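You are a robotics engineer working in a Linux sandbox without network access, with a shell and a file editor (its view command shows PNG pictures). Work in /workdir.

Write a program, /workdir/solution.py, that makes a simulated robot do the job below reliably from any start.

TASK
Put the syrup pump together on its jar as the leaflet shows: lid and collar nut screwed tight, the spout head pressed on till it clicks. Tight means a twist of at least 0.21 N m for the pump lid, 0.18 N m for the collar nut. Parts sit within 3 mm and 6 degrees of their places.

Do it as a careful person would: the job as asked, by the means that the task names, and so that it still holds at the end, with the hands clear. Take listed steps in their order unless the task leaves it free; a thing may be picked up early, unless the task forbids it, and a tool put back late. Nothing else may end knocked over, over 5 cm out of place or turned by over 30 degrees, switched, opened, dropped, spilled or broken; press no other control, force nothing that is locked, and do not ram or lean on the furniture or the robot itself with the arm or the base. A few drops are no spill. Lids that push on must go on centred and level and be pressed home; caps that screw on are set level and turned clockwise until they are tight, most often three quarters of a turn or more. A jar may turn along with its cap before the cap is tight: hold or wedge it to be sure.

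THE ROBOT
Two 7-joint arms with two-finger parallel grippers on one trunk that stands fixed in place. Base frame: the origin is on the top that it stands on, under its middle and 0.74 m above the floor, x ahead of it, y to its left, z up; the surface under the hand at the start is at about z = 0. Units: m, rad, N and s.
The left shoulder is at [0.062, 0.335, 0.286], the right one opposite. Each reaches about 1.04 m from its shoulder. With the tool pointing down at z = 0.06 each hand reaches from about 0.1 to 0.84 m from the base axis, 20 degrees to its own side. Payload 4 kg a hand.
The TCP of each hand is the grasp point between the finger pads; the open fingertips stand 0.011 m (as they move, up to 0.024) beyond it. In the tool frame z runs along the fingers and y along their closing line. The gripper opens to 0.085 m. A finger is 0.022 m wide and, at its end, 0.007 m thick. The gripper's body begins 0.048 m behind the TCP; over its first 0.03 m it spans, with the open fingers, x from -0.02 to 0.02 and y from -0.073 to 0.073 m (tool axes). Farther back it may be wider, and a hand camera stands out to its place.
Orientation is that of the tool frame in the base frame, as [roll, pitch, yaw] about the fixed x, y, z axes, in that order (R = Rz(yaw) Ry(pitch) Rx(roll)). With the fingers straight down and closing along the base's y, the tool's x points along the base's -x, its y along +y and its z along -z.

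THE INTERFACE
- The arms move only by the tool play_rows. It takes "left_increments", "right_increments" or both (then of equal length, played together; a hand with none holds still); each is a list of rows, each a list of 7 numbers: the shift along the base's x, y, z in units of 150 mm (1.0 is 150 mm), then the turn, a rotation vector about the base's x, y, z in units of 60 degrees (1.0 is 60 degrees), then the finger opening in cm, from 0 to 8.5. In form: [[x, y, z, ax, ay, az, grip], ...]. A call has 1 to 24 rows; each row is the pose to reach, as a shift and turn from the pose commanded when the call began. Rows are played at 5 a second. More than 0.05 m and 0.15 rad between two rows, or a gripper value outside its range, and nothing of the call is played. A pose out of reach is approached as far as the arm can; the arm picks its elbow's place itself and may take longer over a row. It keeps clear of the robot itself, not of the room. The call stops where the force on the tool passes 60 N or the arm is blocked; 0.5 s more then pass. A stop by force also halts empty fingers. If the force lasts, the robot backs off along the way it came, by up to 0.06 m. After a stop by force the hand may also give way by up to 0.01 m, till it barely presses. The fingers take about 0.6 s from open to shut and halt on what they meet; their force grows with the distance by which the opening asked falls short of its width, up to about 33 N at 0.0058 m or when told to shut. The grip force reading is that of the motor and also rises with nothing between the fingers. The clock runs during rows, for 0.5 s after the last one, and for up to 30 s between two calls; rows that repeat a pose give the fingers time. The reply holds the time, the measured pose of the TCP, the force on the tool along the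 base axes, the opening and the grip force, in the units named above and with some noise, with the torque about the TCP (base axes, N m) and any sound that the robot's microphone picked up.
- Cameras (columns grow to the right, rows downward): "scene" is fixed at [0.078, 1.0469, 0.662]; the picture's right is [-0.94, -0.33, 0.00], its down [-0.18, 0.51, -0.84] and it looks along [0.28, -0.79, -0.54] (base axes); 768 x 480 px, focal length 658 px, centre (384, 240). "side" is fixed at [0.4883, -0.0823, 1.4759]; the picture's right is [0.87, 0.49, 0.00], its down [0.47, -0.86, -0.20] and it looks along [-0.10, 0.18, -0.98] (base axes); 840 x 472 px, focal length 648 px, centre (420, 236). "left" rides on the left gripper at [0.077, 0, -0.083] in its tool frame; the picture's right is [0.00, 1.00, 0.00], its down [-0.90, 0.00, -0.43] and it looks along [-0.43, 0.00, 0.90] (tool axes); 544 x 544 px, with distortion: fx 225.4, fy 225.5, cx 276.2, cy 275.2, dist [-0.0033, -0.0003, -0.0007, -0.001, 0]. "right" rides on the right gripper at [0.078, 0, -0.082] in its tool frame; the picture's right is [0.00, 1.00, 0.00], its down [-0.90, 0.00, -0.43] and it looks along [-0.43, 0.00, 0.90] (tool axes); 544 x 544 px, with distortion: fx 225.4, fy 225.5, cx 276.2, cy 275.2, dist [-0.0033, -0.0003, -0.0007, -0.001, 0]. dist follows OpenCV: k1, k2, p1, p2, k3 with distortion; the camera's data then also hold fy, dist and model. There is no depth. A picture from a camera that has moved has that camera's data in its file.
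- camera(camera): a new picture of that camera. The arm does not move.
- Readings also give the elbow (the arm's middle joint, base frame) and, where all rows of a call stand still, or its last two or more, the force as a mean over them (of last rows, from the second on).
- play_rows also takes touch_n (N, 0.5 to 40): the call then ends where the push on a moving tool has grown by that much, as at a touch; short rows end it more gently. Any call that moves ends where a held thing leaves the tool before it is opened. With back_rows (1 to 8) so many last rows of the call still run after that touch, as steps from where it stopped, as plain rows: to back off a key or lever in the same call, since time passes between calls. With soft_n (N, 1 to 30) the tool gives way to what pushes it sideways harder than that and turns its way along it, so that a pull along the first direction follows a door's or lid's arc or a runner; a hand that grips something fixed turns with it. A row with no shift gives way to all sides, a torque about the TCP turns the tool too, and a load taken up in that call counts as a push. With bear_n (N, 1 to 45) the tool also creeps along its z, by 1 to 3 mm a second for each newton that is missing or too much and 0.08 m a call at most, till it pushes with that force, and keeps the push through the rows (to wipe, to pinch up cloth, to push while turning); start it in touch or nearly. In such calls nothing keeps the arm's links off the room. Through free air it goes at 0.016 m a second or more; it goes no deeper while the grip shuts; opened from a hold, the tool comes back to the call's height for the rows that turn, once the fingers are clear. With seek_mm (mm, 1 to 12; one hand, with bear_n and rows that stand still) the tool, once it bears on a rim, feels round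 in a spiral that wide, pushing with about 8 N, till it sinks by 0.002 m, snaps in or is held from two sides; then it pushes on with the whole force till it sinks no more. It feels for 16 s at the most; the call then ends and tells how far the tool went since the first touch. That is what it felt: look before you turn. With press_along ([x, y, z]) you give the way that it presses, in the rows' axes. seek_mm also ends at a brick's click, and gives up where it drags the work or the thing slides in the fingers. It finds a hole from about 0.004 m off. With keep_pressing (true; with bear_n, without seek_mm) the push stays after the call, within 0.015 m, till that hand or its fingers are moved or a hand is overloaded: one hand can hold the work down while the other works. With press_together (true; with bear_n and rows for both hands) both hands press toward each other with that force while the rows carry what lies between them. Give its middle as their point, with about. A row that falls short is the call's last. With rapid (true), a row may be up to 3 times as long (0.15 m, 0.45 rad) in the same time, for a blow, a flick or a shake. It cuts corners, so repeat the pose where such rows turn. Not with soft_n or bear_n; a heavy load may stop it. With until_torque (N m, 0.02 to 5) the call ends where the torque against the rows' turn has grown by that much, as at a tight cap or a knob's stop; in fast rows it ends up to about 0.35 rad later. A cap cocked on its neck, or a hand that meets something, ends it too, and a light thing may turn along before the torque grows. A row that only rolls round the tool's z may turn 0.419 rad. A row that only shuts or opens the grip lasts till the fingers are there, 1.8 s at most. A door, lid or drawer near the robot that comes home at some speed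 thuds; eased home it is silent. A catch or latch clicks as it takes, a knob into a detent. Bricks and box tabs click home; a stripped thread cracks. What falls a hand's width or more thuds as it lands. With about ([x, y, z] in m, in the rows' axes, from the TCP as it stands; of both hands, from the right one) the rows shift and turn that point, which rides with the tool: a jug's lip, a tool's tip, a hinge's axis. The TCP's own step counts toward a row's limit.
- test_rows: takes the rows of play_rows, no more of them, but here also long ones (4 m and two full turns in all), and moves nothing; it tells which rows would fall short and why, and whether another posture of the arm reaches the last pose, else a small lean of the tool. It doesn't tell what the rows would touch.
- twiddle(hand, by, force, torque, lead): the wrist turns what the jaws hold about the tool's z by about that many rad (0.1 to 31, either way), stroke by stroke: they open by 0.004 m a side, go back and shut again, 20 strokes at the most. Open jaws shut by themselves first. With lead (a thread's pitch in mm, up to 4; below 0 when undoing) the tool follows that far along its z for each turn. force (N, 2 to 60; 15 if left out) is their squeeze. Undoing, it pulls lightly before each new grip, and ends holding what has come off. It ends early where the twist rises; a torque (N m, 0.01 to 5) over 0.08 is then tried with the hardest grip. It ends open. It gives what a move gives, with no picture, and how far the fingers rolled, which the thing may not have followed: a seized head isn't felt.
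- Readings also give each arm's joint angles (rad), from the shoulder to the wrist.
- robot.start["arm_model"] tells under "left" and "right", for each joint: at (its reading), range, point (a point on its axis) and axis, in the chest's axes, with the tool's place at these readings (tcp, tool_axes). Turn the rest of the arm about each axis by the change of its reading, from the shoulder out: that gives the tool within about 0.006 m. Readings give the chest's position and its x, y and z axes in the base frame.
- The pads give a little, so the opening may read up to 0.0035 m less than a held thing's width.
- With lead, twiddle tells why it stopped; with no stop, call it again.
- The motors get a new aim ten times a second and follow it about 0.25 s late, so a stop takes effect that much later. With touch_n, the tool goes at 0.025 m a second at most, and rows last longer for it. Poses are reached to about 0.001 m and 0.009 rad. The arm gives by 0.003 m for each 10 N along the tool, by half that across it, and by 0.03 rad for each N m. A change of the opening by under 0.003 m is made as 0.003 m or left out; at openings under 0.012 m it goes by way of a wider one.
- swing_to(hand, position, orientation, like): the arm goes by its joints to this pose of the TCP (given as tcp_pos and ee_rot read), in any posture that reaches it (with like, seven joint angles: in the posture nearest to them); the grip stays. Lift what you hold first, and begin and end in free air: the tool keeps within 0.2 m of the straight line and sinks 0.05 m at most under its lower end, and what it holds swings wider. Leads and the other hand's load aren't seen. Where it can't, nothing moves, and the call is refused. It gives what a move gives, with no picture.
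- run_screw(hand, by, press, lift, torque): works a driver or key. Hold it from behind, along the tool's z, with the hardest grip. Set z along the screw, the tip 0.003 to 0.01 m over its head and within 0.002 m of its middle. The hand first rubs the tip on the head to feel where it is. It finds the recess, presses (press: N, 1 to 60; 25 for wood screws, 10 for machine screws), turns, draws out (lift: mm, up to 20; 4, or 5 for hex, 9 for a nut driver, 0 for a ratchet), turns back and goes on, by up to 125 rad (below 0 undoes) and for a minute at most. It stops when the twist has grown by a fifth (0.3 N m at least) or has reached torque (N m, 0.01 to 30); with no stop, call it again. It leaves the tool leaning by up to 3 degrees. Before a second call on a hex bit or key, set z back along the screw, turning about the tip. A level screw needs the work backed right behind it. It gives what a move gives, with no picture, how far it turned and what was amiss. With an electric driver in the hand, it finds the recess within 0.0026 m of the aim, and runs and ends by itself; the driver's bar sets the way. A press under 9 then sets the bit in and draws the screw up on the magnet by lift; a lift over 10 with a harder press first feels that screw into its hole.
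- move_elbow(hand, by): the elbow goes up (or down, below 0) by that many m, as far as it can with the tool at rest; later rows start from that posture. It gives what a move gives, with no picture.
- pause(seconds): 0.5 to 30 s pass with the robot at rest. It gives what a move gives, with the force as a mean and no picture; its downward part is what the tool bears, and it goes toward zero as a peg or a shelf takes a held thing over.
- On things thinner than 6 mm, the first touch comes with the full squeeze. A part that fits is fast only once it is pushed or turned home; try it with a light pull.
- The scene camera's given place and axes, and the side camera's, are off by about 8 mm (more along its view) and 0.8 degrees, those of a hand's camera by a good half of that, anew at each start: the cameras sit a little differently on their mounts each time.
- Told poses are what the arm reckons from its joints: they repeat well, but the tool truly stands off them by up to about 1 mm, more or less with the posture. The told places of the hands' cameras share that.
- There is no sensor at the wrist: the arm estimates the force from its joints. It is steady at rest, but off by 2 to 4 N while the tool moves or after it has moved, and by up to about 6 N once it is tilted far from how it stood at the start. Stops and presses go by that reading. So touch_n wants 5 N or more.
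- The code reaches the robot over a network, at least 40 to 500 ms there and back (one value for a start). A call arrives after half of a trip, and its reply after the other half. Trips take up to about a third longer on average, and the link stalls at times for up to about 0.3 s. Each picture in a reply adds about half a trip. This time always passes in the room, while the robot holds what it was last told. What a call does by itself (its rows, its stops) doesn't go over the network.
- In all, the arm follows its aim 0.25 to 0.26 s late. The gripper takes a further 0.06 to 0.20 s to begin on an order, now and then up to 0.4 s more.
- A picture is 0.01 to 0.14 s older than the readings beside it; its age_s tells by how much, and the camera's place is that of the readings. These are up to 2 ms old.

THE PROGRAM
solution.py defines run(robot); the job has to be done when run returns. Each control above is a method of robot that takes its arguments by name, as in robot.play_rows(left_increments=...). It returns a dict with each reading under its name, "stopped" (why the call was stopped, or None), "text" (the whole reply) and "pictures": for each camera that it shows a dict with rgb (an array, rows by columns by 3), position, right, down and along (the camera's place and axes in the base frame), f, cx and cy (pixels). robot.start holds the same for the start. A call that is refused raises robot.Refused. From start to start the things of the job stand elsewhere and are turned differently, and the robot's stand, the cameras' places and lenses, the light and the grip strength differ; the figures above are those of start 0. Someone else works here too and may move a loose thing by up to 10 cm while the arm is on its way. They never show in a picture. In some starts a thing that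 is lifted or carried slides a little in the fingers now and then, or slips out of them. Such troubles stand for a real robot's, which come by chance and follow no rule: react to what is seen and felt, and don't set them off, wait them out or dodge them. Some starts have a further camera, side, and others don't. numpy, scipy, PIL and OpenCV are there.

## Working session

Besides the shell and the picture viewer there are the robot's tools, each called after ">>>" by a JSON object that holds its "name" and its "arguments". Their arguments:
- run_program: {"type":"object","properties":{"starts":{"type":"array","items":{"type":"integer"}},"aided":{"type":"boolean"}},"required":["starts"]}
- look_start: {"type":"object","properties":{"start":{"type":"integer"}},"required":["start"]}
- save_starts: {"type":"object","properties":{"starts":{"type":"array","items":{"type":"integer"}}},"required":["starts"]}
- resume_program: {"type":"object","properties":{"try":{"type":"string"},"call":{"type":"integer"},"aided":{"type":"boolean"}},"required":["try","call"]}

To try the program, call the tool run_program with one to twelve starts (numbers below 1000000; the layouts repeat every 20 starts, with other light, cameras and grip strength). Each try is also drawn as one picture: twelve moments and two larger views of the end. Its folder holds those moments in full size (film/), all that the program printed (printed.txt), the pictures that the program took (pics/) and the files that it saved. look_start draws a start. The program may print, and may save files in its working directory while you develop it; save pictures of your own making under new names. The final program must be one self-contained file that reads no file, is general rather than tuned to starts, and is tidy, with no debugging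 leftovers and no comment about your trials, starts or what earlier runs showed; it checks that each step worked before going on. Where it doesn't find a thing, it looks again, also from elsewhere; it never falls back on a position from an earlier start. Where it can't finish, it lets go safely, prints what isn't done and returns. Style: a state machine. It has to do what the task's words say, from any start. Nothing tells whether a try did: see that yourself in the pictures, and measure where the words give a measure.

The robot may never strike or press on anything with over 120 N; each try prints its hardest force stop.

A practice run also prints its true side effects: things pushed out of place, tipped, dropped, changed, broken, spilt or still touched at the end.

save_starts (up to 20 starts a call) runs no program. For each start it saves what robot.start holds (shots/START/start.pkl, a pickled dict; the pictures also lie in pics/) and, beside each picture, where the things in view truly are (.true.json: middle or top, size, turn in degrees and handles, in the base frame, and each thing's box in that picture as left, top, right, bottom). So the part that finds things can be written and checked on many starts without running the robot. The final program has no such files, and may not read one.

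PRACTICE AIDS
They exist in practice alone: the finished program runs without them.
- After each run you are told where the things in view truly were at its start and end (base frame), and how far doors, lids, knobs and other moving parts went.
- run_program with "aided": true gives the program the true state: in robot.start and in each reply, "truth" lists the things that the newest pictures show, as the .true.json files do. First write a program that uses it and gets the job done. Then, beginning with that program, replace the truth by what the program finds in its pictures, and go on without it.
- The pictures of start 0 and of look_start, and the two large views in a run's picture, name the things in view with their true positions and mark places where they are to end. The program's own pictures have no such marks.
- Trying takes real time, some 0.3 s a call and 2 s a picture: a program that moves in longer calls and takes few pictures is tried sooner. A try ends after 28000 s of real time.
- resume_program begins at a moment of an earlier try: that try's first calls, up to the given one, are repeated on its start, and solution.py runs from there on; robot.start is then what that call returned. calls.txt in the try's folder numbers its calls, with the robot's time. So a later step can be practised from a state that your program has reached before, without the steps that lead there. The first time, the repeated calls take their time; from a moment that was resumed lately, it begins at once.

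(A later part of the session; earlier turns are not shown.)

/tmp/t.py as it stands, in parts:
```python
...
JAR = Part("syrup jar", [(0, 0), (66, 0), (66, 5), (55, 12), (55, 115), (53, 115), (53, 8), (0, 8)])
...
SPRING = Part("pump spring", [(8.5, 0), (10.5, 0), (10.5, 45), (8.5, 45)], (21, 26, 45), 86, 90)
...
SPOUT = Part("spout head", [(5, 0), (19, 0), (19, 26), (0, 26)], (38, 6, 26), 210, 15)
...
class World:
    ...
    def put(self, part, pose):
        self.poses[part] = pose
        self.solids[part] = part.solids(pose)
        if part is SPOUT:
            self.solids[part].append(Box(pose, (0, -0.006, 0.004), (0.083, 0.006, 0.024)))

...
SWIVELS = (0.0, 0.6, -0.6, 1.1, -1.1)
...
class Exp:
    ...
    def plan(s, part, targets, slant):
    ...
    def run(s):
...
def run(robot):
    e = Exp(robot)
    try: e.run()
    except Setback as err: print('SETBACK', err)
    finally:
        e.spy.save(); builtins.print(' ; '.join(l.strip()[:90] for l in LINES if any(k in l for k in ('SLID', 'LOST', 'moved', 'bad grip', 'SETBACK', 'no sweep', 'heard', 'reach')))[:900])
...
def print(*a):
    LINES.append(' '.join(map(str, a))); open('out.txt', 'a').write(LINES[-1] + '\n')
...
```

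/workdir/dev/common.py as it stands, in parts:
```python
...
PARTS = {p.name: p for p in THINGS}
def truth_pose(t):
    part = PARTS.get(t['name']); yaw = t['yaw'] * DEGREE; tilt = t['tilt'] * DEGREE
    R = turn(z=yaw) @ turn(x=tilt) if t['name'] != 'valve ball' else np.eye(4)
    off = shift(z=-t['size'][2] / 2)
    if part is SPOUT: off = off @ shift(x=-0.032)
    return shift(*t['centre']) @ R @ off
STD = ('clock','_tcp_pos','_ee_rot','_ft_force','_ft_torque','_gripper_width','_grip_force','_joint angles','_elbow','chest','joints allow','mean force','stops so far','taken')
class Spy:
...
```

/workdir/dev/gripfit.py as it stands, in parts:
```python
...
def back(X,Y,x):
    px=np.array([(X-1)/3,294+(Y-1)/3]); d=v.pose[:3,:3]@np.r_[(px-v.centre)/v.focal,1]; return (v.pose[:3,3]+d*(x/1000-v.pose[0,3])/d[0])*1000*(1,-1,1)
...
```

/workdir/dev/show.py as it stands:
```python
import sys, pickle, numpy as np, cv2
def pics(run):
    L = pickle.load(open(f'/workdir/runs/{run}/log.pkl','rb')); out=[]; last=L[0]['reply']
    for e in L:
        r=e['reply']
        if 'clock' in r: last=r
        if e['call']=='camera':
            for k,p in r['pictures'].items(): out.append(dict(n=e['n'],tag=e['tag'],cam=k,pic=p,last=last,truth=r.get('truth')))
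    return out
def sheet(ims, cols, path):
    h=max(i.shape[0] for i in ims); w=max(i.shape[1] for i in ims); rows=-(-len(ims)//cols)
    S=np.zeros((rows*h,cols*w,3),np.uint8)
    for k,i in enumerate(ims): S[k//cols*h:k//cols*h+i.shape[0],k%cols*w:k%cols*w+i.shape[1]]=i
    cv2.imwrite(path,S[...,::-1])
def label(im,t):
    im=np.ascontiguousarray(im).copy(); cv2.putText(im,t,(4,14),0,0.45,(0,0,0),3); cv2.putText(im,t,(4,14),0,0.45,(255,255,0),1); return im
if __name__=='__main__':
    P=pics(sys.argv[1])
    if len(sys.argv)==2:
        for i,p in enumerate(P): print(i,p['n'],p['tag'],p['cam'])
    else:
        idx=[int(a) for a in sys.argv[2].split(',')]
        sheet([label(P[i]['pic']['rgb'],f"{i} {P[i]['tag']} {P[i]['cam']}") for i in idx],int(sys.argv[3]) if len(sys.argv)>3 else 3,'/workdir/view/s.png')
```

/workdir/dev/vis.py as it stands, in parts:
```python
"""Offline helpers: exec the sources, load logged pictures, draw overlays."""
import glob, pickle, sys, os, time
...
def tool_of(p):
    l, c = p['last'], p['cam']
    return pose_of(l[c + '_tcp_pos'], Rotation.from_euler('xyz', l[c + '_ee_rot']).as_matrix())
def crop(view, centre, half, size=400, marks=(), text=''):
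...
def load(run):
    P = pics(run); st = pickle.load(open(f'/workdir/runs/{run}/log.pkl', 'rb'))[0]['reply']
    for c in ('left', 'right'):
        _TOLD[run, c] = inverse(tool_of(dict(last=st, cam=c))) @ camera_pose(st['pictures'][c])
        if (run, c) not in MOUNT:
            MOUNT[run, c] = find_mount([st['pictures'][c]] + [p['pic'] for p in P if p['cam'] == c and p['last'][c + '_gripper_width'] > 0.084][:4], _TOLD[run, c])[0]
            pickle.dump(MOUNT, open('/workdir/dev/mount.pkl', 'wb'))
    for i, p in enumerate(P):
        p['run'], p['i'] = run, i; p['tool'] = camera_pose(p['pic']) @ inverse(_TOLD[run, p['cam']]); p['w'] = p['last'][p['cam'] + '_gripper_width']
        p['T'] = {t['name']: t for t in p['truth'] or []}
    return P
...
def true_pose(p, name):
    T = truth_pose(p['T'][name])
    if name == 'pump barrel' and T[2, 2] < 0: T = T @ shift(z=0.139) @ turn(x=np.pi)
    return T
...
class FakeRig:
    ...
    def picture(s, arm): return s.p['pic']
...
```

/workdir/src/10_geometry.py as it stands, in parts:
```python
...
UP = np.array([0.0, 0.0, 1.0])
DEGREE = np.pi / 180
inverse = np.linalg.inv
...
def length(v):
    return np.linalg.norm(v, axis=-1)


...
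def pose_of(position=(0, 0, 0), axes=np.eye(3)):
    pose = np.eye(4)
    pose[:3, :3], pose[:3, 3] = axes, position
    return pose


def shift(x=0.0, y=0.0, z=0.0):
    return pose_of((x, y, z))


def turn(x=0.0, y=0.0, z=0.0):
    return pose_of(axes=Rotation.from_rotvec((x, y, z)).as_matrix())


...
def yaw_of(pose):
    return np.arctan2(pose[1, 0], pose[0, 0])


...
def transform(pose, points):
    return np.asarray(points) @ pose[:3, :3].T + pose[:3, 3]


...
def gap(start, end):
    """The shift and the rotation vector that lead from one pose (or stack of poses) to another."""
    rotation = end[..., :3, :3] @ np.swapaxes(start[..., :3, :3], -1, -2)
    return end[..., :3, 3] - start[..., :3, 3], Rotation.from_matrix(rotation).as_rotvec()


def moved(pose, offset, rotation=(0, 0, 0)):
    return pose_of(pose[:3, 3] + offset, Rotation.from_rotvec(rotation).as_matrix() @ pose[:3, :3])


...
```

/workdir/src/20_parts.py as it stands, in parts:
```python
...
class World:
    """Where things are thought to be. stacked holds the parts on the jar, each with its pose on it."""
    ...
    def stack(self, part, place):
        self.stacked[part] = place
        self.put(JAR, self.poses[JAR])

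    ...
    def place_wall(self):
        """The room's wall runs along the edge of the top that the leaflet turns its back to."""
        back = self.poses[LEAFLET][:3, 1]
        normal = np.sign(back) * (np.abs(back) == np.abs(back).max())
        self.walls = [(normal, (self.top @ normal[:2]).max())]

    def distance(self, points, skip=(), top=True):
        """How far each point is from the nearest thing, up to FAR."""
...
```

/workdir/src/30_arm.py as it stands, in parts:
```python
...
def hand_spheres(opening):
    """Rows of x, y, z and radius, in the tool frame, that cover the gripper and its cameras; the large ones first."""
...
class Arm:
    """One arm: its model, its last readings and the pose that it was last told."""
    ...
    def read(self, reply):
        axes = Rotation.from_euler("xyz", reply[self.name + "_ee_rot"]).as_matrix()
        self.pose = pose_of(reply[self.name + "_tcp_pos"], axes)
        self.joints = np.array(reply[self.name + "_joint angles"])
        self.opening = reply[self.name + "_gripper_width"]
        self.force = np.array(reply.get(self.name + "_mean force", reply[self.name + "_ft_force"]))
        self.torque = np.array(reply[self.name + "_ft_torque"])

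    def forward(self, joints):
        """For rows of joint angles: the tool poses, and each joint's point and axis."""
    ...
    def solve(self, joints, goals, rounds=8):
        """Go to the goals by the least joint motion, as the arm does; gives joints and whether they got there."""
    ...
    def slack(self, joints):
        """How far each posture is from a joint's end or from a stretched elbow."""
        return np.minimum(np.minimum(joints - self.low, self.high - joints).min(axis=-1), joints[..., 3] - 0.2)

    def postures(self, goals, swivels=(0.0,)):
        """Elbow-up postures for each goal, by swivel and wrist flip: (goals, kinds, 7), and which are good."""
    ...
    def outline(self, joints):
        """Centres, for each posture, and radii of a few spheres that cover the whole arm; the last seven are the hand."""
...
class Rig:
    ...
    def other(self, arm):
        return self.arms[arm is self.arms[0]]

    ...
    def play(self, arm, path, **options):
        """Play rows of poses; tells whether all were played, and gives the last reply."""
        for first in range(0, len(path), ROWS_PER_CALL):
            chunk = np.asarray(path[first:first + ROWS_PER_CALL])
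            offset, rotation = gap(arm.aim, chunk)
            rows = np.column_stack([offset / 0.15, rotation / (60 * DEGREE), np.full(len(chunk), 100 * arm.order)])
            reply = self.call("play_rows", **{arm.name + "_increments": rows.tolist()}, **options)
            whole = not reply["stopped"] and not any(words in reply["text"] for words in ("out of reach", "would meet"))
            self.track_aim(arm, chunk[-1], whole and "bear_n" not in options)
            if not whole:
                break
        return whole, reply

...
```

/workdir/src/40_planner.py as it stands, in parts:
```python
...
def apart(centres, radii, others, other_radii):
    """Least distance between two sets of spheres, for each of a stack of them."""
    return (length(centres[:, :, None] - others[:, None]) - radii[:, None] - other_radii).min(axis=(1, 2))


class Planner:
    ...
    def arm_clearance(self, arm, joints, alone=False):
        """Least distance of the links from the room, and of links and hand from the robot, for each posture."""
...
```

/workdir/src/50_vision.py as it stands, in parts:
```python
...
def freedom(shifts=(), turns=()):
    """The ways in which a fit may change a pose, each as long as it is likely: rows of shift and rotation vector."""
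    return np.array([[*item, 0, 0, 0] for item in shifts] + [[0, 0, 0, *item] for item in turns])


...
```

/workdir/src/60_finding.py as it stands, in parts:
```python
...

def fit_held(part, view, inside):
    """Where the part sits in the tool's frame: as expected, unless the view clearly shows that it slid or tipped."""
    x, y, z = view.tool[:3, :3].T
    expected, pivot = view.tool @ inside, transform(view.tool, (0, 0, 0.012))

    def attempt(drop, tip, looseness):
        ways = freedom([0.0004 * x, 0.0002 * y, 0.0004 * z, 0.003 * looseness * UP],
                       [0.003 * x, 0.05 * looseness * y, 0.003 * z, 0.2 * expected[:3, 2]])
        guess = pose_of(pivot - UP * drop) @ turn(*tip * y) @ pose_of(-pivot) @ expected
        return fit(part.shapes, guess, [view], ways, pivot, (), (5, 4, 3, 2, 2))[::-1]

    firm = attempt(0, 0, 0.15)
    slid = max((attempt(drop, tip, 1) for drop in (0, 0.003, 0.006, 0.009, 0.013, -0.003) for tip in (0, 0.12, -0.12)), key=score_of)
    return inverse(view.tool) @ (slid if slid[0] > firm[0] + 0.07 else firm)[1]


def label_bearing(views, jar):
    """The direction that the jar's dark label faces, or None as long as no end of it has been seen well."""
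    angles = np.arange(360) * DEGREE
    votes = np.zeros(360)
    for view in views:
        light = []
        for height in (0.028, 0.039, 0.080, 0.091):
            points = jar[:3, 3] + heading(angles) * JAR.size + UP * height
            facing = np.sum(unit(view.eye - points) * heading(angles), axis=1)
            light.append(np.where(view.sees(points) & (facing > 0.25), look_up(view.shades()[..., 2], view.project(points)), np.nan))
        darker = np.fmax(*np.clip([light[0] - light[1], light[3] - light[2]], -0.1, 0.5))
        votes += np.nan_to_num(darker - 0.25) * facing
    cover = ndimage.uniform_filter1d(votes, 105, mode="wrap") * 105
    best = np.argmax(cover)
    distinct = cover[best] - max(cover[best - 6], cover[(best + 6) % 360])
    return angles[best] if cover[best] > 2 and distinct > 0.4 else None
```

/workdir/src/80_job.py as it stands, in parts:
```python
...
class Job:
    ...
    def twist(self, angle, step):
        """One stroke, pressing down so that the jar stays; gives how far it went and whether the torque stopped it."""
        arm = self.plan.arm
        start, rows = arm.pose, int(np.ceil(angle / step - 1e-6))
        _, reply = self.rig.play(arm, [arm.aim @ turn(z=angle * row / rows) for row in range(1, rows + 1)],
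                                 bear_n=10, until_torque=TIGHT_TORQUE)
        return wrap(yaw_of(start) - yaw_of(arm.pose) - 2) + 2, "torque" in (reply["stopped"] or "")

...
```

```bash
cd /workdir && df -h . | tail -1 && du -sh runs && python3 - <<'EOF'
import re
s=open('src/60_finding.py').read()
a=s.index('def fit_held'); b=s.index('def label_bearing')
s=s[:a]+'''def fit_held(part, view, inside):
    """Where the part sits in the tool's frame: as expected, unless the view shows that it slid or tipped."""
    x, y, z = view.tool[:3, :3].T
    expected, pivot = view.tool @ inside, transform(view.tool, (0, 0, 0.012))

    def attempt(drop, tip, looseness):
        ways = freedom([0.0007 * x, 0.0003 * y, 0.0007 * z, 0.003 * looseness * UP],
                       [0.003 * x, 0.04 * looseness * y, 0.003 * z, (0.2 if part is SPRING else 0.03) * expected[:3, 2]])
        guess = pose_of(pivot - UP * drop) @ turn(*tip * y) @ pose_of(-pivot) @ expected
        pose, match = fit(part.shapes, guess, [view], ways, pivot, (), (5, 4, 3, 2, 2))
        return match - 0.025 * np.count_nonzero([drop, tip, looseness == 1]), pose

    slid = [attempt(drop, tip, 1) for drop in (0, 0.003, 0.006, 0.009, 0.013, -0.003) for tip in (0, 0.12, -0.12)]
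    return inverse(view.tool) @ max([attempt(0, 0, 0.15), *slid], key=score_of)[1]


'''+s[b:]
open('src/60_finding.py','w').write(s)
EOF
cat > dev/mock.py <<'EOF'
"""Kinematic stand-in for the robot and its eyes (no physics) to test planning and the state machine offline."""
import pickle, json, glob
def layout(i):
    th = {}
    for f in sorted(glob.glob(f'/workdir/shots/{i}/pics/*.true.json')):
        for t in json.load(open(f))['things']: th[t['name']] = t
    if 'leaflet' not in th: th['leaflet'] = dict(name='leaflet', centre=[0.76, -0.335, 0.133], size=[0.42, 0.193, 0.265], yaw=180, tilt=0)
    return pickle.load(open(f'/workdir/shots/{i}/start.pkl', 'rb')), th
def layout_of_run(run):
    L = pickle.load(open(f'/workdir/runs/{run}/log.pkl', 'rb')); th = {}
    for e in L:
        if e['tag'] == '' or e['tag'].startswith('survey'): th.update({t['name']: t for t in e['reply'].get('truth', [])})
    return L[0]['reply'], th
class Mock:
    class Refused(Exception): pass
    def __init__(s, start, th):
        s.start = start; s.arms = {n: Arm(n, s.start) for n in ('left', 'right')}
        s.world = World(list(s.arms.values()))
        for n, t in th.items():
            if n not in PARTS: continue
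            T = truth_pose(t)
            if n == 'pump barrel' and T[2, 2] < 0: T = T @ shift(z=0.139) @ turn(x=np.pi)
            if abs(T[2, 2]) > 0.999 and T[2, 3] < 0.003: T[2, 3] = 0
            s.world.poses[PARTS[n]] = T
        s.world.top = np.array([(-0.15, -0.55), (0.8, 0.6)])
        L = s.world.poses[LEAFLET]; back = L[:3, 1]
        if abs(back[0]) > abs(back[1]): s.world.top[1, 0] = max(0.72, transform(L, LEAFLET.corners)[:, 0].max() + 0.03)
        else: s.world.top = np.array([(-0.15, min(-0.45, transform(L, LEAFLET.corners)[:, 1].min() - 0.03)), (1.05, 0.45)])
        s.world.place_wall()
        s.q = {n: a.joints for n, a in s.arms.items()}; s.T = {n: a.pose for n, a in s.arms.items()}; s.w = {n: 0.085 for n in s.arms}
        s.clock = 0; s.swings = 0; s.elbows = 0; s.held = None; s.turned = Counter(); s.worst = (1, ''); s.worst_arm = (1, ''); s.tag = ''; s.calls = 0
    def reply(s, text='', stopped=None):
        s.calls += 1
        r = dict(stopped=stopped, text=text or 'clock: 0', clock=round(s.clock, 1), pictures={})
        for n in s.arms:
            r.update({n + '_tcp_pos': s.T[n][:3, 3].round(4).tolist(), n + '_ee_rot': Rotation.from_matrix(s.T[n][:3, :3]).as_euler('xyz').round(4).tolist(), n + '_joint angles': s.q[n].round(3).tolist(),
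                      n + '_gripper_width': s.w[n], n + '_ft_force': [0, 0, 0], n + '_ft_torque': [0, 0, 0], n + '_grip_force': 0})
        return r
    def watch(s, n):
        a = s.arms[n]; o = [m for m in s.arms if m != n][0]; sp = hand_spheres(s.w[n]); skip = [s.held[1]] if s.held else []
        d = (s.world.distance(transform(s.T[n], sp[:, :3]), skip) - sp[:, 3]).min()
        s.worst = min(s.worst, (round(float(d), 4), s.tag))
        c, r = a.outline(s.q[n][None]); d = min((s.world.distance(c[0, 2:-7]) - r[2:-7]).min(), apart(c[:, 2:], r[2:], *s.arms[o].outline(s.q[o][None]))[0])
        s.worst_arm = min(s.worst_arm, (round(float(d), 4), s.tag))
    def fingers(s, n, w):
        W = s.world
        if w == 0 and not s.held:
            part = s.job.plan.part; s.held = (n, part, inverse(s.T[n]) @ W.poses[part]); s.w[n] = s.job.plan.hold.width - 0.002
            if not (part in SCREWED and part in W.stacked and s.job.plan.target is None): W.stacked.pop(part, None)
        elif w > 0:
            if s.held and s.held[0] == n:
                part = s.held[1]; T = W.poses[part]; J = W.poses[JAR]
                if length(T[:2, 3] - J[:2, 3]) < 0.004:
                    z = part.seat if part is SPOUT else part.landing - (part.landing - part.seat) * min(1, s.turned[part] / 9.3)
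                    W.stack(part, shift(z=z) @ turn(z=yaw_of(T) - yaw_of(J)))
                s.held = None
            s.w[n] = w
    def play_rows(s, **kw):
        text = ''; stopped = None
        for n, a in s.arms.items():
            rows = kw.get(n + '_increments')
            if rows is None: continue
            T0 = s.T[n]; m = len(rows); assert 1 <= m <= 24
            for r in np.array(rows):
                T = moved(T0, r[:3] * 0.15, r[3:6] * np.pi / 3); d, w = gap(s.T[n], T)
                roll = length(d) < 0.002 and length(np.cross(w, T[:3, 2])) < 0.01
                if length(d) > 0.05 or length(w) > (0.419 if roll else 0.15): raise s.Refused(f'row too long {length(d)} {length(w)}')
                q, ok = a.solve(s.q[n][None], T[None], 6)
                if a.slack(q)[0] < -0.2 or length(gap(a.forward(q)[0][0], T)[0]) > 0.002 or (q[0] < a.low).any() or (q[0] > a.high).any(): text = 'out of reach'; break
                if s.held and s.held[0] == n:
                    part = s.held[1]; P = T @ s.held[2]
                    if 'until_torque' in kw:
                        s.turned[part] += -w[2]
                        if s.turned[part] > 9.3: s.turned[part] += w[2]; stopped = 'the torque grew by the amount asked'; break
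                    elif 'touch_n' in kw:
                        on = length(P[:2, 3] - s.world.poses[JAR][:2, 3]) < 0.004
                        low = P[2, 3] - part.landing if on else transform(P, part.corners)[:, 2].min()
                        if low < -0.0005:
                            T = shift(z=-low) @ T; stopped = 'touch'; P = T @ s.held[2]
                    if part not in s.world.stacked: s.world.poses[part] = P
                s.q[n], s.T[n] = q[0], T; s.fingers(n, r[6] / 100); s.watch(n)
                if stopped: break
            if kw.get('bear_n', 0) > 30: text = 'heard: snap'
        s.clock += 0.2 * m + 0.8
        return s.reply(text, stopped)
    def swing_to(s, hand, position, orientation, like):
        s.clock += 3 + 3 * np.abs(s.q[hand] - like).max(); s.q[hand] = np.array(like); s.swings += 1
        s.T[hand] = pose_of(position, Rotation.from_euler('xyz', orientation).as_matrix()); return s.reply()
    def move_elbow(s, hand, by):
        q, g = s.arms[hand].postures(s.T[hand][None]); s.q[hand] = min(q[g], key=lambda v: np.abs(v - s.q[hand])[4:].max()); s.clock += 3; s.elbows += 1; return s.reply()
    def camera(s, camera): r = s.reply(); r['pictures'] = {camera: s.start['pictures'][camera]}; return r
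    def pause(s, **kw): return s.reply()
class Dummy: pass
def mock_job(start, th, verbose=False):
    m = Mock(start, th); job = Job(m); m.job = job; E = job.eyes; W = job.world
    E.mounts = dict(E.told)
    def look(arm):
        job.rig.picture(arm); v = Dummy(); v.tool = arm.pose; v.eye = transform(arm.pose, E.told[arm][:3, 3]); return v
    E.look = look; E.shoot = look; E.develop = lambda arm, shots: shots
    E.refind = lambda thing, views, *a, **k: (1.0, m.world.poses[thing].copy())
    def update(views, keep=False):
        W.top = m.world.top
        for t, T in m.world.poses.items():
            if t not in W.stacked and not (m.held and m.held[1] is t): W.put(t, T.copy())
        W.place_wall()
    E.update = update
    E.seated = lambda part, views: (True, m.world.stacked[part]) if part in m.world.stacked else (False, None)
    G = globals(); G['fit_held'] = lambda part, view, inside: m.held[2]
    G['label_bearing'] = lambda views, jar: yaw_of(m.world.poses[JAR]) - np.pi / 2 if len(views) > 1 else None
    m.trace = []
    def wrapped(name, f):
        def g():
            m.tag = f'{name} {job.part.name}'; t0 = time.process_time()
            try: return f()
            finally:
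                p = job.plan; m.trace.append((name, time.process_time() - t0))
                if verbose: print(f'{m.clock:6.0f} cpu {time.process_time() - t0:4.1f} {m.tag:28}', f'{p.arm.name} {p.part.name} cost {p.cost:.2f} tilt {p.hold.tilt / DEGREE:.0f} w {p.hold.width:.4f} final {p.final}' if p and name == 'choose' else '')
        g.__name__ = name; return g
    for name in Job.STATES: setattr(job, name, wrapped(name, getattr(job, name)))
    return m, job
Job.STATES = 'survey search read_label choose approach grip carry set_down align insert press release screw check recover finish'.split()
EOF
cat > dev/t_mock.py <<'EOF'
exec(open('/workdir/dev/vis.py').read()); exec(open('/workdir/dev/mock.py').read())
v='-v' in sys.argv
for a in [a for a in sys.argv[1:] if a!='-v']:
    m,job=mock_job(*(layout(int(a)) if a.isdigit() else layout_of_run(a)),verbose=v); t0=time.time()
    job.run(); c=Counter(n for n,_ in m.trace)
    print(a,f'clock {m.clock:.0f} calls {m.calls} cpu {time.time()-t0:.0f} slowest {max(m.trace,key=lambda x:x[1])} swings {m.swings} elbows {m.elbows} set_down {c["set_down"]} recover {c["recover"]}',m.worst,m.worst_arm,flush=True)
EOF
export OMP_NUM_THREADS=1; python3 dev/t_mock.py 0 -v 2>&1 | tail -90
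```

```text
/dev/vda        252G  2.9G   79G   4% /
1.3G	runs
    68 cpu  0.3 align pump lid               
    69 cpu  0.0 insert pump lid              
    73 cpu  0.0 release pump lid             
    74 cpu  0.0 check pump lid               
    74 cpu  0.1 choose pump lid              left pump lid cost 0.95 tilt 0 w 0.0516 final True
    78 cpu  0.2 approach pump lid            
    83 cpu  0.0 grip pump lid                
   136 cpu  0.7 screw pump lid               
   137 cpu  0.0 check pump lid               
   137 cpu  0.7 choose pump barrel           right pump barrel cost 3.63 tilt 60 w 0.0282 final True
   147 cpu  0.4 approach pump barrel         
   151 cpu  0.0 grip pump barrel             
   152 cpu  0.0 carry pump barrel            
   160 cpu  0.3 align pump barrel            
   167 cpu  0.1 insert pump barrel           
   171 cpu  0.0 release pump barrel          
   175 cpu  0.2 check pump barrel            
   175 cpu  0.7 choose valve ball            right valve ball cost 1.85 tilt 0 w 0.0140 final True
   175 cpu 11.0 approach valve ball          
approach: none of the wanted poses can be reached
   175 cpu  0.0 recover valve ball           
   215 cpu  1.6 survey valve ball            
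   215 cpu  0.6 choose valve ball            right valve ball cost 2.35 tilt 0 w 0.0140 final True
   225 cpu  0.5 approach valve ball          
   229 cpu  0.0 grip valve ball              
   230 cpu  0.0 carry valve ball             
   238 cpu  0.4 align valve ball             
   240 cpu  0.0 insert valve ball            
   243 cpu  0.0 release valve ball           
   247 cpu  0.2 check valve ball             
   247 cpu  1.3 choose pump spring           left pump spring cost 1.46 tilt 0 w 0.0202 final True
   257 cpu  0.4 approach pump spring         
   261 cpu  0.0 grip pump spring             
   262 cpu  0.0 carry pump spring            
   269 cpu  0.3 align pump spring            
   271 cpu  0.0 insert pump spring           
   275 cpu  0.0 release pump spring          
   278 cpu  0.2 check pump spring            
   278 cpu  1.7 choose pump plunger          left pump plunger cost 1.21 tilt 0 w 0.0100 final True
   287 cpu  0.4 approach pump plunger        
   291 cpu  0.0 grip pump plunger            
   292 cpu  0.0 carry pump plunger           
   299 cpu  0.3 align pump plunger           
   302 cpu  0.0 insert pump plunger          
   305 cpu  0.0 release pump plunger         
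   306 cpu  0.0 check pump plunger           
   306 cpu  0.8 choose guide bush            left guide bush cost 1.61 tilt 15 w 0.0178 final True
   314 cpu  0.2 approach guide bush          
   319 cpu  0.0 grip guide bush              
   320 cpu  0.0 carry guide bush             
   327 cpu  0.3 align guide bush             
   332 cpu  0.1 insert guide bush            
   336 cpu  0.0 release guide bush           
   337 cpu  0.0 check guide bush             
   337 cpu  1.1 choose collar nut            left collar nut cost 1.69 tilt 15 w 0.0506 final True
   345 cpu  0.5 approach collar nut          
   350 cpu  0.0 grip collar nut              
   351 cpu  0.0 carry collar nut             
   358 cpu  0.3 align collar nut             
   363 cpu  0.1 insert collar nut            
   366 cpu  0.0 release collar nut           
   367 cpu  0.0 check collar nut             
   367 cpu  0.2 choose collar nut            left collar nut cost 0.97 tilt 0 w 0.0506 final True
   377 cpu  0.2 approach collar nut          
   381 cpu  0.0 grip collar nut              
   435 cpu  0.7 screw collar nut             
   436 cpu  0.0 check collar nut             
   436 cpu  0.7 choose portion ring          left portion ring cost 1.67 tilt 15 w 0.0236 final True
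   442 cpu  0.2 approach portion ring        
   446 cpu  0.0 grip portion ring            
   447 cpu  0.0 carry portion ring           
   458 cpu  0.4 align portion ring           
   462 cpu  0.0 insert portion ring          
   465 cpu  0.0 release portion ring         
   466 cpu  0.0 check portion ring           
   466 cpu  0.0 choose spout head            left portion ring cost 1.67 tilt 15 w 0.0236 final True
   480 cpu  0.4 read_label spout head        
   480 cpu  0.3 choose spout head            right spout head cost 1.52 tilt 0 w 0.0378 final True
   494 cpu  0.4 approach spout head          
   498 cpu  0.0 grip spout head              
   499 cpu  0.0 carry spout head             
   509 cpu  0.4 align spout head             
   510 cpu  0.0 insert spout head            
   517 cpu  0.0 press spout head             
   521 cpu  0.0 release spout head           
   522 cpu  0.0 check spout head             
   522 cpu  0.0 choose spout head            right spout head cost 1.52 tilt 0 w 0.0378 final True
the pump is put together
   531 cpu  0.8 finish spout head            
0 clock 531 calls 357 cpu 34 slowest ('approach', 11.00529681) swings 0 elbows 0 set_down 0 recover 1 (0.0005, 'insert pump spring') (0.0137, 'approach valve ball')
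```

```bash
cd /workdir && export OMP_NUM_THREADS=1; (python3 dev/t_mock.py 1 2 3 4 5 6 7 8 9 10 > /tmp/m0.txt 2>&1 & python3 dev/t_mock.py 11 12 13 14 15 16 17 18 19 > /tmp/m1.txt 2>&1; wait); cat /tmp/m0.txt /tmp/m1.txt | cut -c1-220
```

```text
the pump is put together
1 clock 470 calls 328 cpu 20 slowest ('choose', 1.754491905) swings 0 elbows 0 set_down 0 recover 0 (0.0007, 'insert valve ball') (-0.022, 'survey pump lid')
/workdir/src/80_job.py:218: UserWarning: Gimbal lock detected. Setting third angle to zero since it is not possible to uniquely determine all angles.
  self.planner.try_in_turn([(arm, pose) for pose in [*sights[:3], over]], then=[over, low])
/workdir/src/30_arm.py:147: UserWarning: Gimbal lock detected. Setting third angle to zero since it is not possible to uniquely determine all angles.
  reply = getattr(self.robot, control)(**arguments)
the pump is put together
2 clock 517 calls 337 cpu 30 slowest ('align', 6.438906714999998) swings 2 elbows 0 set_down 0 recover 0 (0.0005, 'insert pump spring') (-0.0091, 'survey pump lid')
the pump is put together
3 clock 550 calls 374 cpu 22 slowest ('choose', 1.526889556999997) swings 0 elbows 0 set_down 1 recover 0 (0.0005, 'insert pump spring') (0.0133, 'approach pump lid')
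approach: none of the wanted poses can be reached
approach: none of the wanted poses can be reached
approach: none of the wanted poses can be reached
the pump is put together
4 clock 645 calls 413 cpu 66 slowest ('approach', 12.586016544999993) swings 1 elbows 0 set_down 0 recover 3 (0.0004, 'release pump spring') (0.003, 'check pump barrel')
the pump is put together
5 clock 526 calls 338 cpu 23 slowest ('choose', 1.9081614520000016) swings 0 elbows 0 set_down 0 recover 0 (0.0005, 'insert pump spring') (0.0329, 'check valve ball')
approach: none of the wanted poses can be reached
the pump is put together
6 clock 557 calls 371 cpu 44 slowest ('approach', 10.079645405000008) swings 0 elbows 0 set_down 0 recover 1 (0.0005, 'insert pump spring') (0.0158, 'align valve ball')
the pump is put together
7 clock 484 calls 331 cpu 22 slowest ('read_label', 3.336750445000007) swings 0 elbows 1 set_down 0 recover 0 (0.0005, 'insert pump spring') (0.0291, 'read_label spout head')
the pump is put together
8 clock 514 calls 335 cpu 24 slowest ('survey', 3.6932342590000076) swings 1 elbows 0 set_down 0 recover 0 (0.0005, 'insert pump spring') (0.0185, 'approach collar nut')
the pump is put together
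9 clock 498 calls 331 cpu 24 slowest ('survey', 3.2405797370000187) swings 1 elbows 0 set_down 0 recover 0 (0.0005, 'insert pump spring') (0.0202, 'approach portion ring')
the pump is put together
10 clock 493 calls 335 cpu 21 slowest ('choose', 1.7341077970000356) swings 0 elbows 0 set_down 0 recover 0 (0.0007, 'insert valve ball') (0.0424, 'approach collar nut')
the pump is put together
11 clock 512 calls 342 cpu 33 slowest ('approach', 3.9417815050000016) swings 1 elbows 0 set_down 0 recover 0 (0.0005, 'insert pump spring') (0.0124, 'approach spout head')
the pump is put together
12 clock 514 calls 347 cpu 21 slowest ('choose', 1.6229970540000025) swings 0 elbows 1 set_down 0 recover 0 (0.0005, 'insert pump spring') (0.0119, 'approach pump lid')
the pump is put together
13 clock 506 calls 340 cpu 21 slowest ('choose', 1.5126419419999948) swings 0 elbows 0 set_down 0 recover 0 (-0.0, 'approach portion ring') (-0.0027, 'align pump barrel')
the pump is put together
14 clock 496 calls 335 cpu 24 slowest ('choose', 1.9596097640000067) swings 0 elbows 0 set_down 0 recover 0 (0.0005, 'insert pump spring') (0.0139, 'align collar nut')
approach: none of the wanted poses can be reached
approach: none of the wanted poses can be reached
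the pump is put together
15 clock 615 calls 393 cpu 59 slowest ('approach', 12.228728968999988) swings 2 elbows 0 set_down 0 recover 2 (0.0005, 'insert pump spring') (0.0174, 'approach spout head')
the pump is put together
16 clock 515 calls 337 cpu 32 slowest ('approach', 4.0605467930000145) swings 2 elbows 0 set_down 0 recover 0 (0.0005, 'insert pump spring') (0.0252, 'approach spout head')
the pump is put together
17 clock 492 calls 352 cpu 20 slowest ('choose', 1.6453572209999834) swings 0 elbows 0 set_down 1 recover 0 (0.0005, 'insert pump spring') (0.0631, 'approach portion ring')
the pump is put together
18 clock 505 calls 339 cpu 21 slowest ('choose', 1.6321925670000041) swings 0 elbows 0 set_down 0 recover 0 (0.0005, 'insert pump spring') (0.0145, 'align pump spring')
the pump is put together
19 clock 481 calls 333 cpu 31 slowest ('align', 8.06295700100003) swings 1 elbows 0 set_down 0 recover 0 (0.0006, 'insert pump spring') (0.0151, 'approach spout head')
```

```bash
cd /workdir && export OMP_NUM_THREADS=1; cat > /tmp/dbg.py <<'EOF'
exec(open('/workdir/dev/vis.py').read()); exec(open('/workdir/dev/mock.py').read())
class Stop(Exception): pass
for a in sys.argv[1:]:
    m,job=mock_job(*layout(int(a)))
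    pl=job.planner; orig=pl.travel
    def travel(arm,goal,then=()):
        try: return orig(arm,goal,then)
        except NoWay:
            ws=list(islice(pl.ways(arm,goal),25)); o=job.rig.other(arm)
            q,g=arm.postures(goal[None],SWIVELS)
            print(a,m.tag,arm.name,'from',arm.aim[:3,3],'q',arm.joints,'clr',pl.arm_clearance(arm,arm.joints[None]),'\n    goal',goal[:3,3],goal[:3,2],'other',o.aim[:3,3],'ways',len(ws),'end clr',pl.arm_clearance(arm,q[g])*1000,'alone',pl.arm_clearance(arm,q[g],True)*1000)
            if len(then):
                q,g=arm.postures(then[-1][None],SWIVELS); print('    then clr',pl.arm_clearance(arm,q[g])*1000,'alone',pl.arm_clearance(arm,q[g],True)*1000)
            raise
    pl.travel=travel
    def rec(): raise Stop()
    job.recover=rec
    try: job.run()
    except Stop: pass
EOF
python3 /tmp/dbg.py 0 4 6 15 2>&1 | cut -c1-250
```

```text
0 approach valve ball right from [0.42 0.06 0.21] q [ 0.62  0.63 -0.35  1.35  0.22  1.2   0.57] clr [0.07] 
    goal [0.24 0.22 0.1 ] [ 0. -0. -1.] other [0.4  0.33 0.45] ways 25 end clr [39.25 39.25 39.25 39.25 39.25 39.25 39.25  3.99  3.79] alone [69.48 67.14 67.15 67.58 67.57 63.25 63.26  3.99  3.79]
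    then clr [ 33.88  33.88  33.88  33.88  33.88  33.88  33.88 -13.05 -13.2 ] alone [ 65.72  63.94  63.95  59.73  59.39  61.72  61.73 -13.05 -13.2 ]
0 approach valve ball right from [0.42 0.06 0.21] q [ 0.62  0.63 -0.35  1.35  0.22  1.2   0.57] clr [0.07] 
    goal [0.21 0.2  0.1 ] [ 0. -0. -1.] other [0.4  0.33 0.45] ways 25 end clr [ 19.69  19.69  19.69  19.69  19.69  19.69  19.69 -20.92 -21.14] alone [ 70.    68.21  68.23  67.36  67.    63.75  63.76 -20.92 -21.14]
    then clr [ 33.88  33.88  33.88  33.88  33.88  33.88  33.88 -13.05 -13.2 ] alone [ 65.72  63.94  63.95  59.73  59.39  61.72  61.73 -13.05 -13.2 ]
0 approach valve ball right from [0.42 0.06 0.21] q [ 0.62  0.63 -0.35  1.35  0.22  1.2   0.57] clr [0.07] 
    goal [0.21 0.24 0.08] [ 0. -0. -1.] other [0.4  0.33 0.45] ways 25 end clr [10.87 10.87 10.87 10.87 10.87 10.87 10.87 -9.32 -9.5 ] alone [67.62 65.56 65.57 65.89 65.54 62.45 62.46 -9.32 -9.5 ]
    then clr [ 33.88  33.88  33.88  33.88  33.88  33.88  33.88 -13.05 -13.2 ] alone [ 65.72  63.94  63.95  59.73  59.39  61.72  61.73 -13.05 -13.2 ]
approach: none of the wanted poses can be reached
4 approach pump lid right from [ 0.3  -0.2   0.36] q [-0.53 -0.13 -0.87  1.76 -0.1   1.47 -1.9 ] clr [0.07] 
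    goal [0.16 0.19 0.11] [ 0. -0. -1.] other [0.39 0.24 0.45] ways 25 end clr [  6.1    6.1    6.1    6.1    6.1    6.1  -48.45 -48.76] alone [ 70.    69.9   49.73  49.28  64.72  64.73 -48.45 -48.76]
    then clr [ 29.29  29.29  29.29  29.29  29.29  29.29 -62.94 -63.08] alone [ 68.32  66.45  31.4   30.93  62.47  62.47 -62.94 -63.08]
4 approach pump lid right from [ 0.3  -0.2   0.36] q [-0.53 -0.13 -0.87  1.76 -0.1   1.47 -1.9 ] clr [0.07] 
    goal [0.17 0.16 0.11] [ 0. -0. -1.] other [0.39 0.24 0.45] ways 25 end clr [ 35.45  35.45  35.45  35.45  35.45  35.45 -41.95 -42.32] alone [ 70.    70.    61.88  61.42  65.94  65.95 -41.95 -42.32]
    then clr [ 29.29  29.29  29.29  29.29  29.29  29.29 -62.94 -63.08] alone [ 68.32  66.45  31.4   30.93  62.47  62.47 -62.94 -63.08]
4 approach pump lid right from [ 0.3  -0.2   0.36] q [-0.53 -0.13 -0.87  1.76 -0.1   1.47 -1.9 ] clr [0.07] 
    goal [0.16 0.19 0.09] [ 0. -0. -1.] other [0.39 0.24 0.45] ways 25 end clr [  9.38   9.38   9.38   9.38   9.38   9.38 -54.79 -55.07] alone [ 70.    68.9   44.11  43.65  63.98  63.99 -54.79 -55.07]
    then clr [ 29.29  29.29  29.29  29.29  29.29  29.29 -62.94 -63.08] alone [ 68.32  66.45  31.4   30.93  62.47  62.47 -62.94 -63.08]
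approach: none of the wanted poses can be reached
6 approach guide bush left from [0.39 0.42 0.45] q [ 0.24  0.07  0.56  1.34 -0.04  1.75  0.05] clr [0.07] 
    goal [ 0.24 -0.26  0.1 ] [ 0.03 -0.26 -0.97] other [ 0.35 -0.16  0.45] ways 25 end clr [37.53 37.54 37.83 19.22 19.57 -6.69 -6.84  6.72  7.  ] alone [70.   69.14 69.13 68.64 68.66 -6.69 -6.84 63.85 63.87]
    then clr [ 49.57  49.57  49.57  35.92  36.23 -22.84 -22.93  28.02  28.13] alone [ 66.56  55.92  55.57  64.52  64.54 -22.84 -22.93  61.79  61.79]
6 approach guide bush left from [0.39 0.42 0.45] q [ 0.24  0.07  0.56  1.34 -0.04  1.75  0.05] clr [0.07] 
    goal [ 0.18 -0.27  0.1 ] [ 0.03 -0.26 -0.97] other [ 0.35 -0.16  0.45] ways 25 end clr [ 10.69  10.69  10.69  10.69  10.69 -47.24 -47.42  10.69  10.69] alone [ 62.71  51.47  51.1   62.69  62.65 -47.24 -47.42  62.68  62.66]
    then clr [ 49.57  49.57  49.57  35.92  36.23 -22.84 -22.93  28.02  28.13] alone [ 66.56  55.92  55.57  64.52  64.54 -22.84 -22.93  61.79  61.79]
6 approach guide bush left from [0.39 0.42 0.45] q [ 0.24  0.07  0.56  1.34 -0.04  1.75  0.05] clr [0.07] 
    goal [ 0.22 -0.29  0.09] [ 0.03 -0.26 -0.97] other [ 0.35 -0.16  0.45] ways 25 end clr [ 36.47  36.47  36.47  35.97  36.25 -23.53 -23.67  16.48  16.7 ] alone [ 69.43  62.9   62.55  66.98  67.   -23.53 -23.67  62.95  62.96]
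    then clr [ 49.57  49.57  49.57  35.92  36.23 -22.84 -22.93  28.02  28.13] alone [ 66.56  55.92  55.57  64.52  64.54 -22.84 -22.93  61.79  61.79]
approach: none of the wanted poses can be reached
15 approach pump barrel left from [0.39 0.42 0.45] q [-0.42  0.08 -0.18  1.32  0.01  1.74 -0.01] clr [0.07] 
    goal [ 0.25 -0.24  0.1 ] [ 0.21 -0.   -0.98] other [ 0.3  -0.09  0.45] ways 25 end clr [ 18.88  18.88  18.88  18.88 -34.83 -34.6  -26.33 -26.49 -48.53 -48.5 ] alone [ 68.87  68.87  53.46  53.09  66.64  66.65 -26.33 -26.49  63.01  63.01]
    then clr [ 16.67  16.33  16.7   16.3  -27.79 -27.75 -44.67 -44.74 -27.   -27.02] alone [ 34.84  34.49  30.01  29.62  34.79  34.53 -44.67 -44.74  34.76  34.57]
15 approach pump barrel left from [0.39 0.42 0.45] q [-0.42  0.08 -0.18  1.32  0.01  1.74 -0.01] clr [0.07] 
    goal [ 0.24 -0.21  0.1 ] [ 0.21 -0.   -0.98] other [ 0.3  -0.09  0.45] ways 25 end clr [ 33.2   33.43  33.43  33.43 -19.37 -19.15 -44.66 -44.88 -41.69 -41.45] alone [ 70.    70.    48.02  47.62  68.32  68.33 -44.66 -44.88  63.76  63.77]
    then clr [ 16.67  16.33  16.7   16.3  -27.79 -27.75 -44.67 -44.74 -27.   -27.02] alone [ 34.84  34.49  30.01  29.62  34.79  34.53 -44.67 -44.74  34.76  34.57]
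15 approach pump barrel left from [0.39 0.42 0.45] q [-0.42  0.08 -0.18  1.32  0.01  1.74 -0.01] clr [0.07] 
    goal [ 0.22 -0.24  0.08] [ 0.21 -0.   -0.98] other [ 0.3  -0.09  0.45] ways 25 end clr [  8.95   8.95   8.95   8.95 -22.26 -22.01 -50.75 -50.88 -48.73 -48.66] alone [ 41.25  41.04  31.81  31.42  41.22  41.06 -50.75 -50.88  41.21  41.08]
    then clr [ 16.67  16.33  16.7   16.3  -27.79 -27.75 -44.67 -44.74 -27.   -27.02] alone [ 34.84  34.49  30.01  29.62  34.79  34.53 -44.67 -44.74  34.76  34.57]
approach: none of the wanted poses can be reached
```

```bash
cd /workdir && export OMP_NUM_THREADS=1; cat > /tmp/dbg2.py <<'EOF'
exec(open('/workdir/dev/vis.py').read()); exec(open('/workdir/dev/mock.py').read())
for a in sys.argv[1:]:
    m,job=mock_job(*layout(int(a))); ow=m.watch; seen=set()
    def watch(n):
        ow(n); A=m.arms[n]; o=[k for k in m.arms if k!=n][0]
        c,r=A.outline(m.q[n][None]); d=m.world.distance(c[0,2:-7])-r[2:-7]; e=apart(c[:,2:],r[2:],*m.arms[o].outline(m.q[o][None]))[0]
        sp=hand_spheres(m.w[n]); h=m.world.distance(transform(m.T[n],sp[:,:3]),[m.held[1]] if m.held else [])-sp[:,3]
        if min(d.min(),e)<0.005 or h.min()<0.0002: print(a,m.tag,n,'tcp',m.T[n][:3,3],'links',(d*1000).min().round(),np.argmin(d),c[0,2+np.argmin(d)],'other',round(e*1000),'hand',(h.min()*1000).round(1),np.argmin(h),'q',m.q[n],m.world.walls)
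    m.watch=watch
    job.run()
EOF
python3 /tmp/dbg2.py 1 2 13 2>&1 | cut -c1-250
```

```text
/workdir/src/80_job.py:218: UserWarning: Gimbal lock detected. Setting third angle to zero since it is not possible to uniquely determine all angles.
  self.planner.try_in_turn([(arm, pose) for pose in [*sights[:3], over]], then=[over, low])
/workdir/src/30_arm.py:147: UserWarning: Gimbal lock detected. Setting third angle to zero since it is not possible to uniquely determine all angles.
  reply = getattr(self.robot, control)(**arguments)
1 survey pump lid right tcp [ 0.46 -0.24  0.28] links -22.0 3 [ 0.24 -0.4   0.66] other 232 hand 69.3 30 q [-0.34  0.49 -0.99  1.54  0.49  1.44  2.47] [(array([-0., -1.,  0.]), np.float64(0.45117649708551244))]
1 survey pump lid right tcp [ 0.43 -0.23  0.29] links 2.0 3 [ 0.23 -0.38  0.67] other 205 hand 86.7 22 q [-0.24  0.44 -0.97  1.57  0.52  1.51  2.38] [(array([-0., -1.,  0.]), np.float64(0.45117649708551244))]
the pump is put together
2 survey pump lid right tcp [ 0.48 -0.21  0.25] links -9.0 3 [ 0.27 -0.39  0.64] other 220 hand 94.0 1 q [-0.24  0.56 -0.94  1.53  0.53  1.39  2.4 ] [(array([ 0., -1.,  0.]), np.float64(0.45))]
the pump is put together
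13 survey pump lid right tcp [ 0.44 -0.27  0.29] links 3.0 3 [ 0.17 -0.38  0.69] other 265 hand 94.0 1 q [-0.35  0.29 -0.72  1.65  0.24  1.3   2.72] [(array([-0., -1.,  0.]), np.float64(0.45))]
13 align pump barrel right tcp [ 0.48 -0.04  0.29] links 3.0 3 [ 0.29 -0.38  0.64] other 243 hand 94.0 1 q [-0.18  0.59 -0.37  1.66  2.23 -1.19 -0.89] [(array([-0., -1.,  0.]), np.float64(0.45))]
13 align pump barrel right tcp [ 0.46 -0.06  0.3 ] links -3.0 3 [ 0.29 -0.38  0.64] other 256 hand 94.0 1 q [-0.2   0.59 -0.35  1.64  2.28 -1.32 -0.99] [(array([-0., -1.,  0.]), np.float64(0.45))]
13 align pump barrel right tcp [ 0.46 -0.06  0.3 ] links -3.0 3 [ 0.29 -0.38  0.64] other 256 hand 94.0 1 q [-0.2   0.59 -0.35  1.64  2.28 -1.32 -0.99] [(array([-0., -1.,  0.]), np.float64(0.45))]
13 approach portion ring left tcp [0.51 0.02 0.22] links 70.0 3 [0.29 0.23 0.62] other 148 hand -0.0 22 q [ 0.43  0.65 -0.32  1.25  0.21  1.28  1.27] [(array([-0., -1.,  0.]), np.float64(0.45))]
the pump is put together
```

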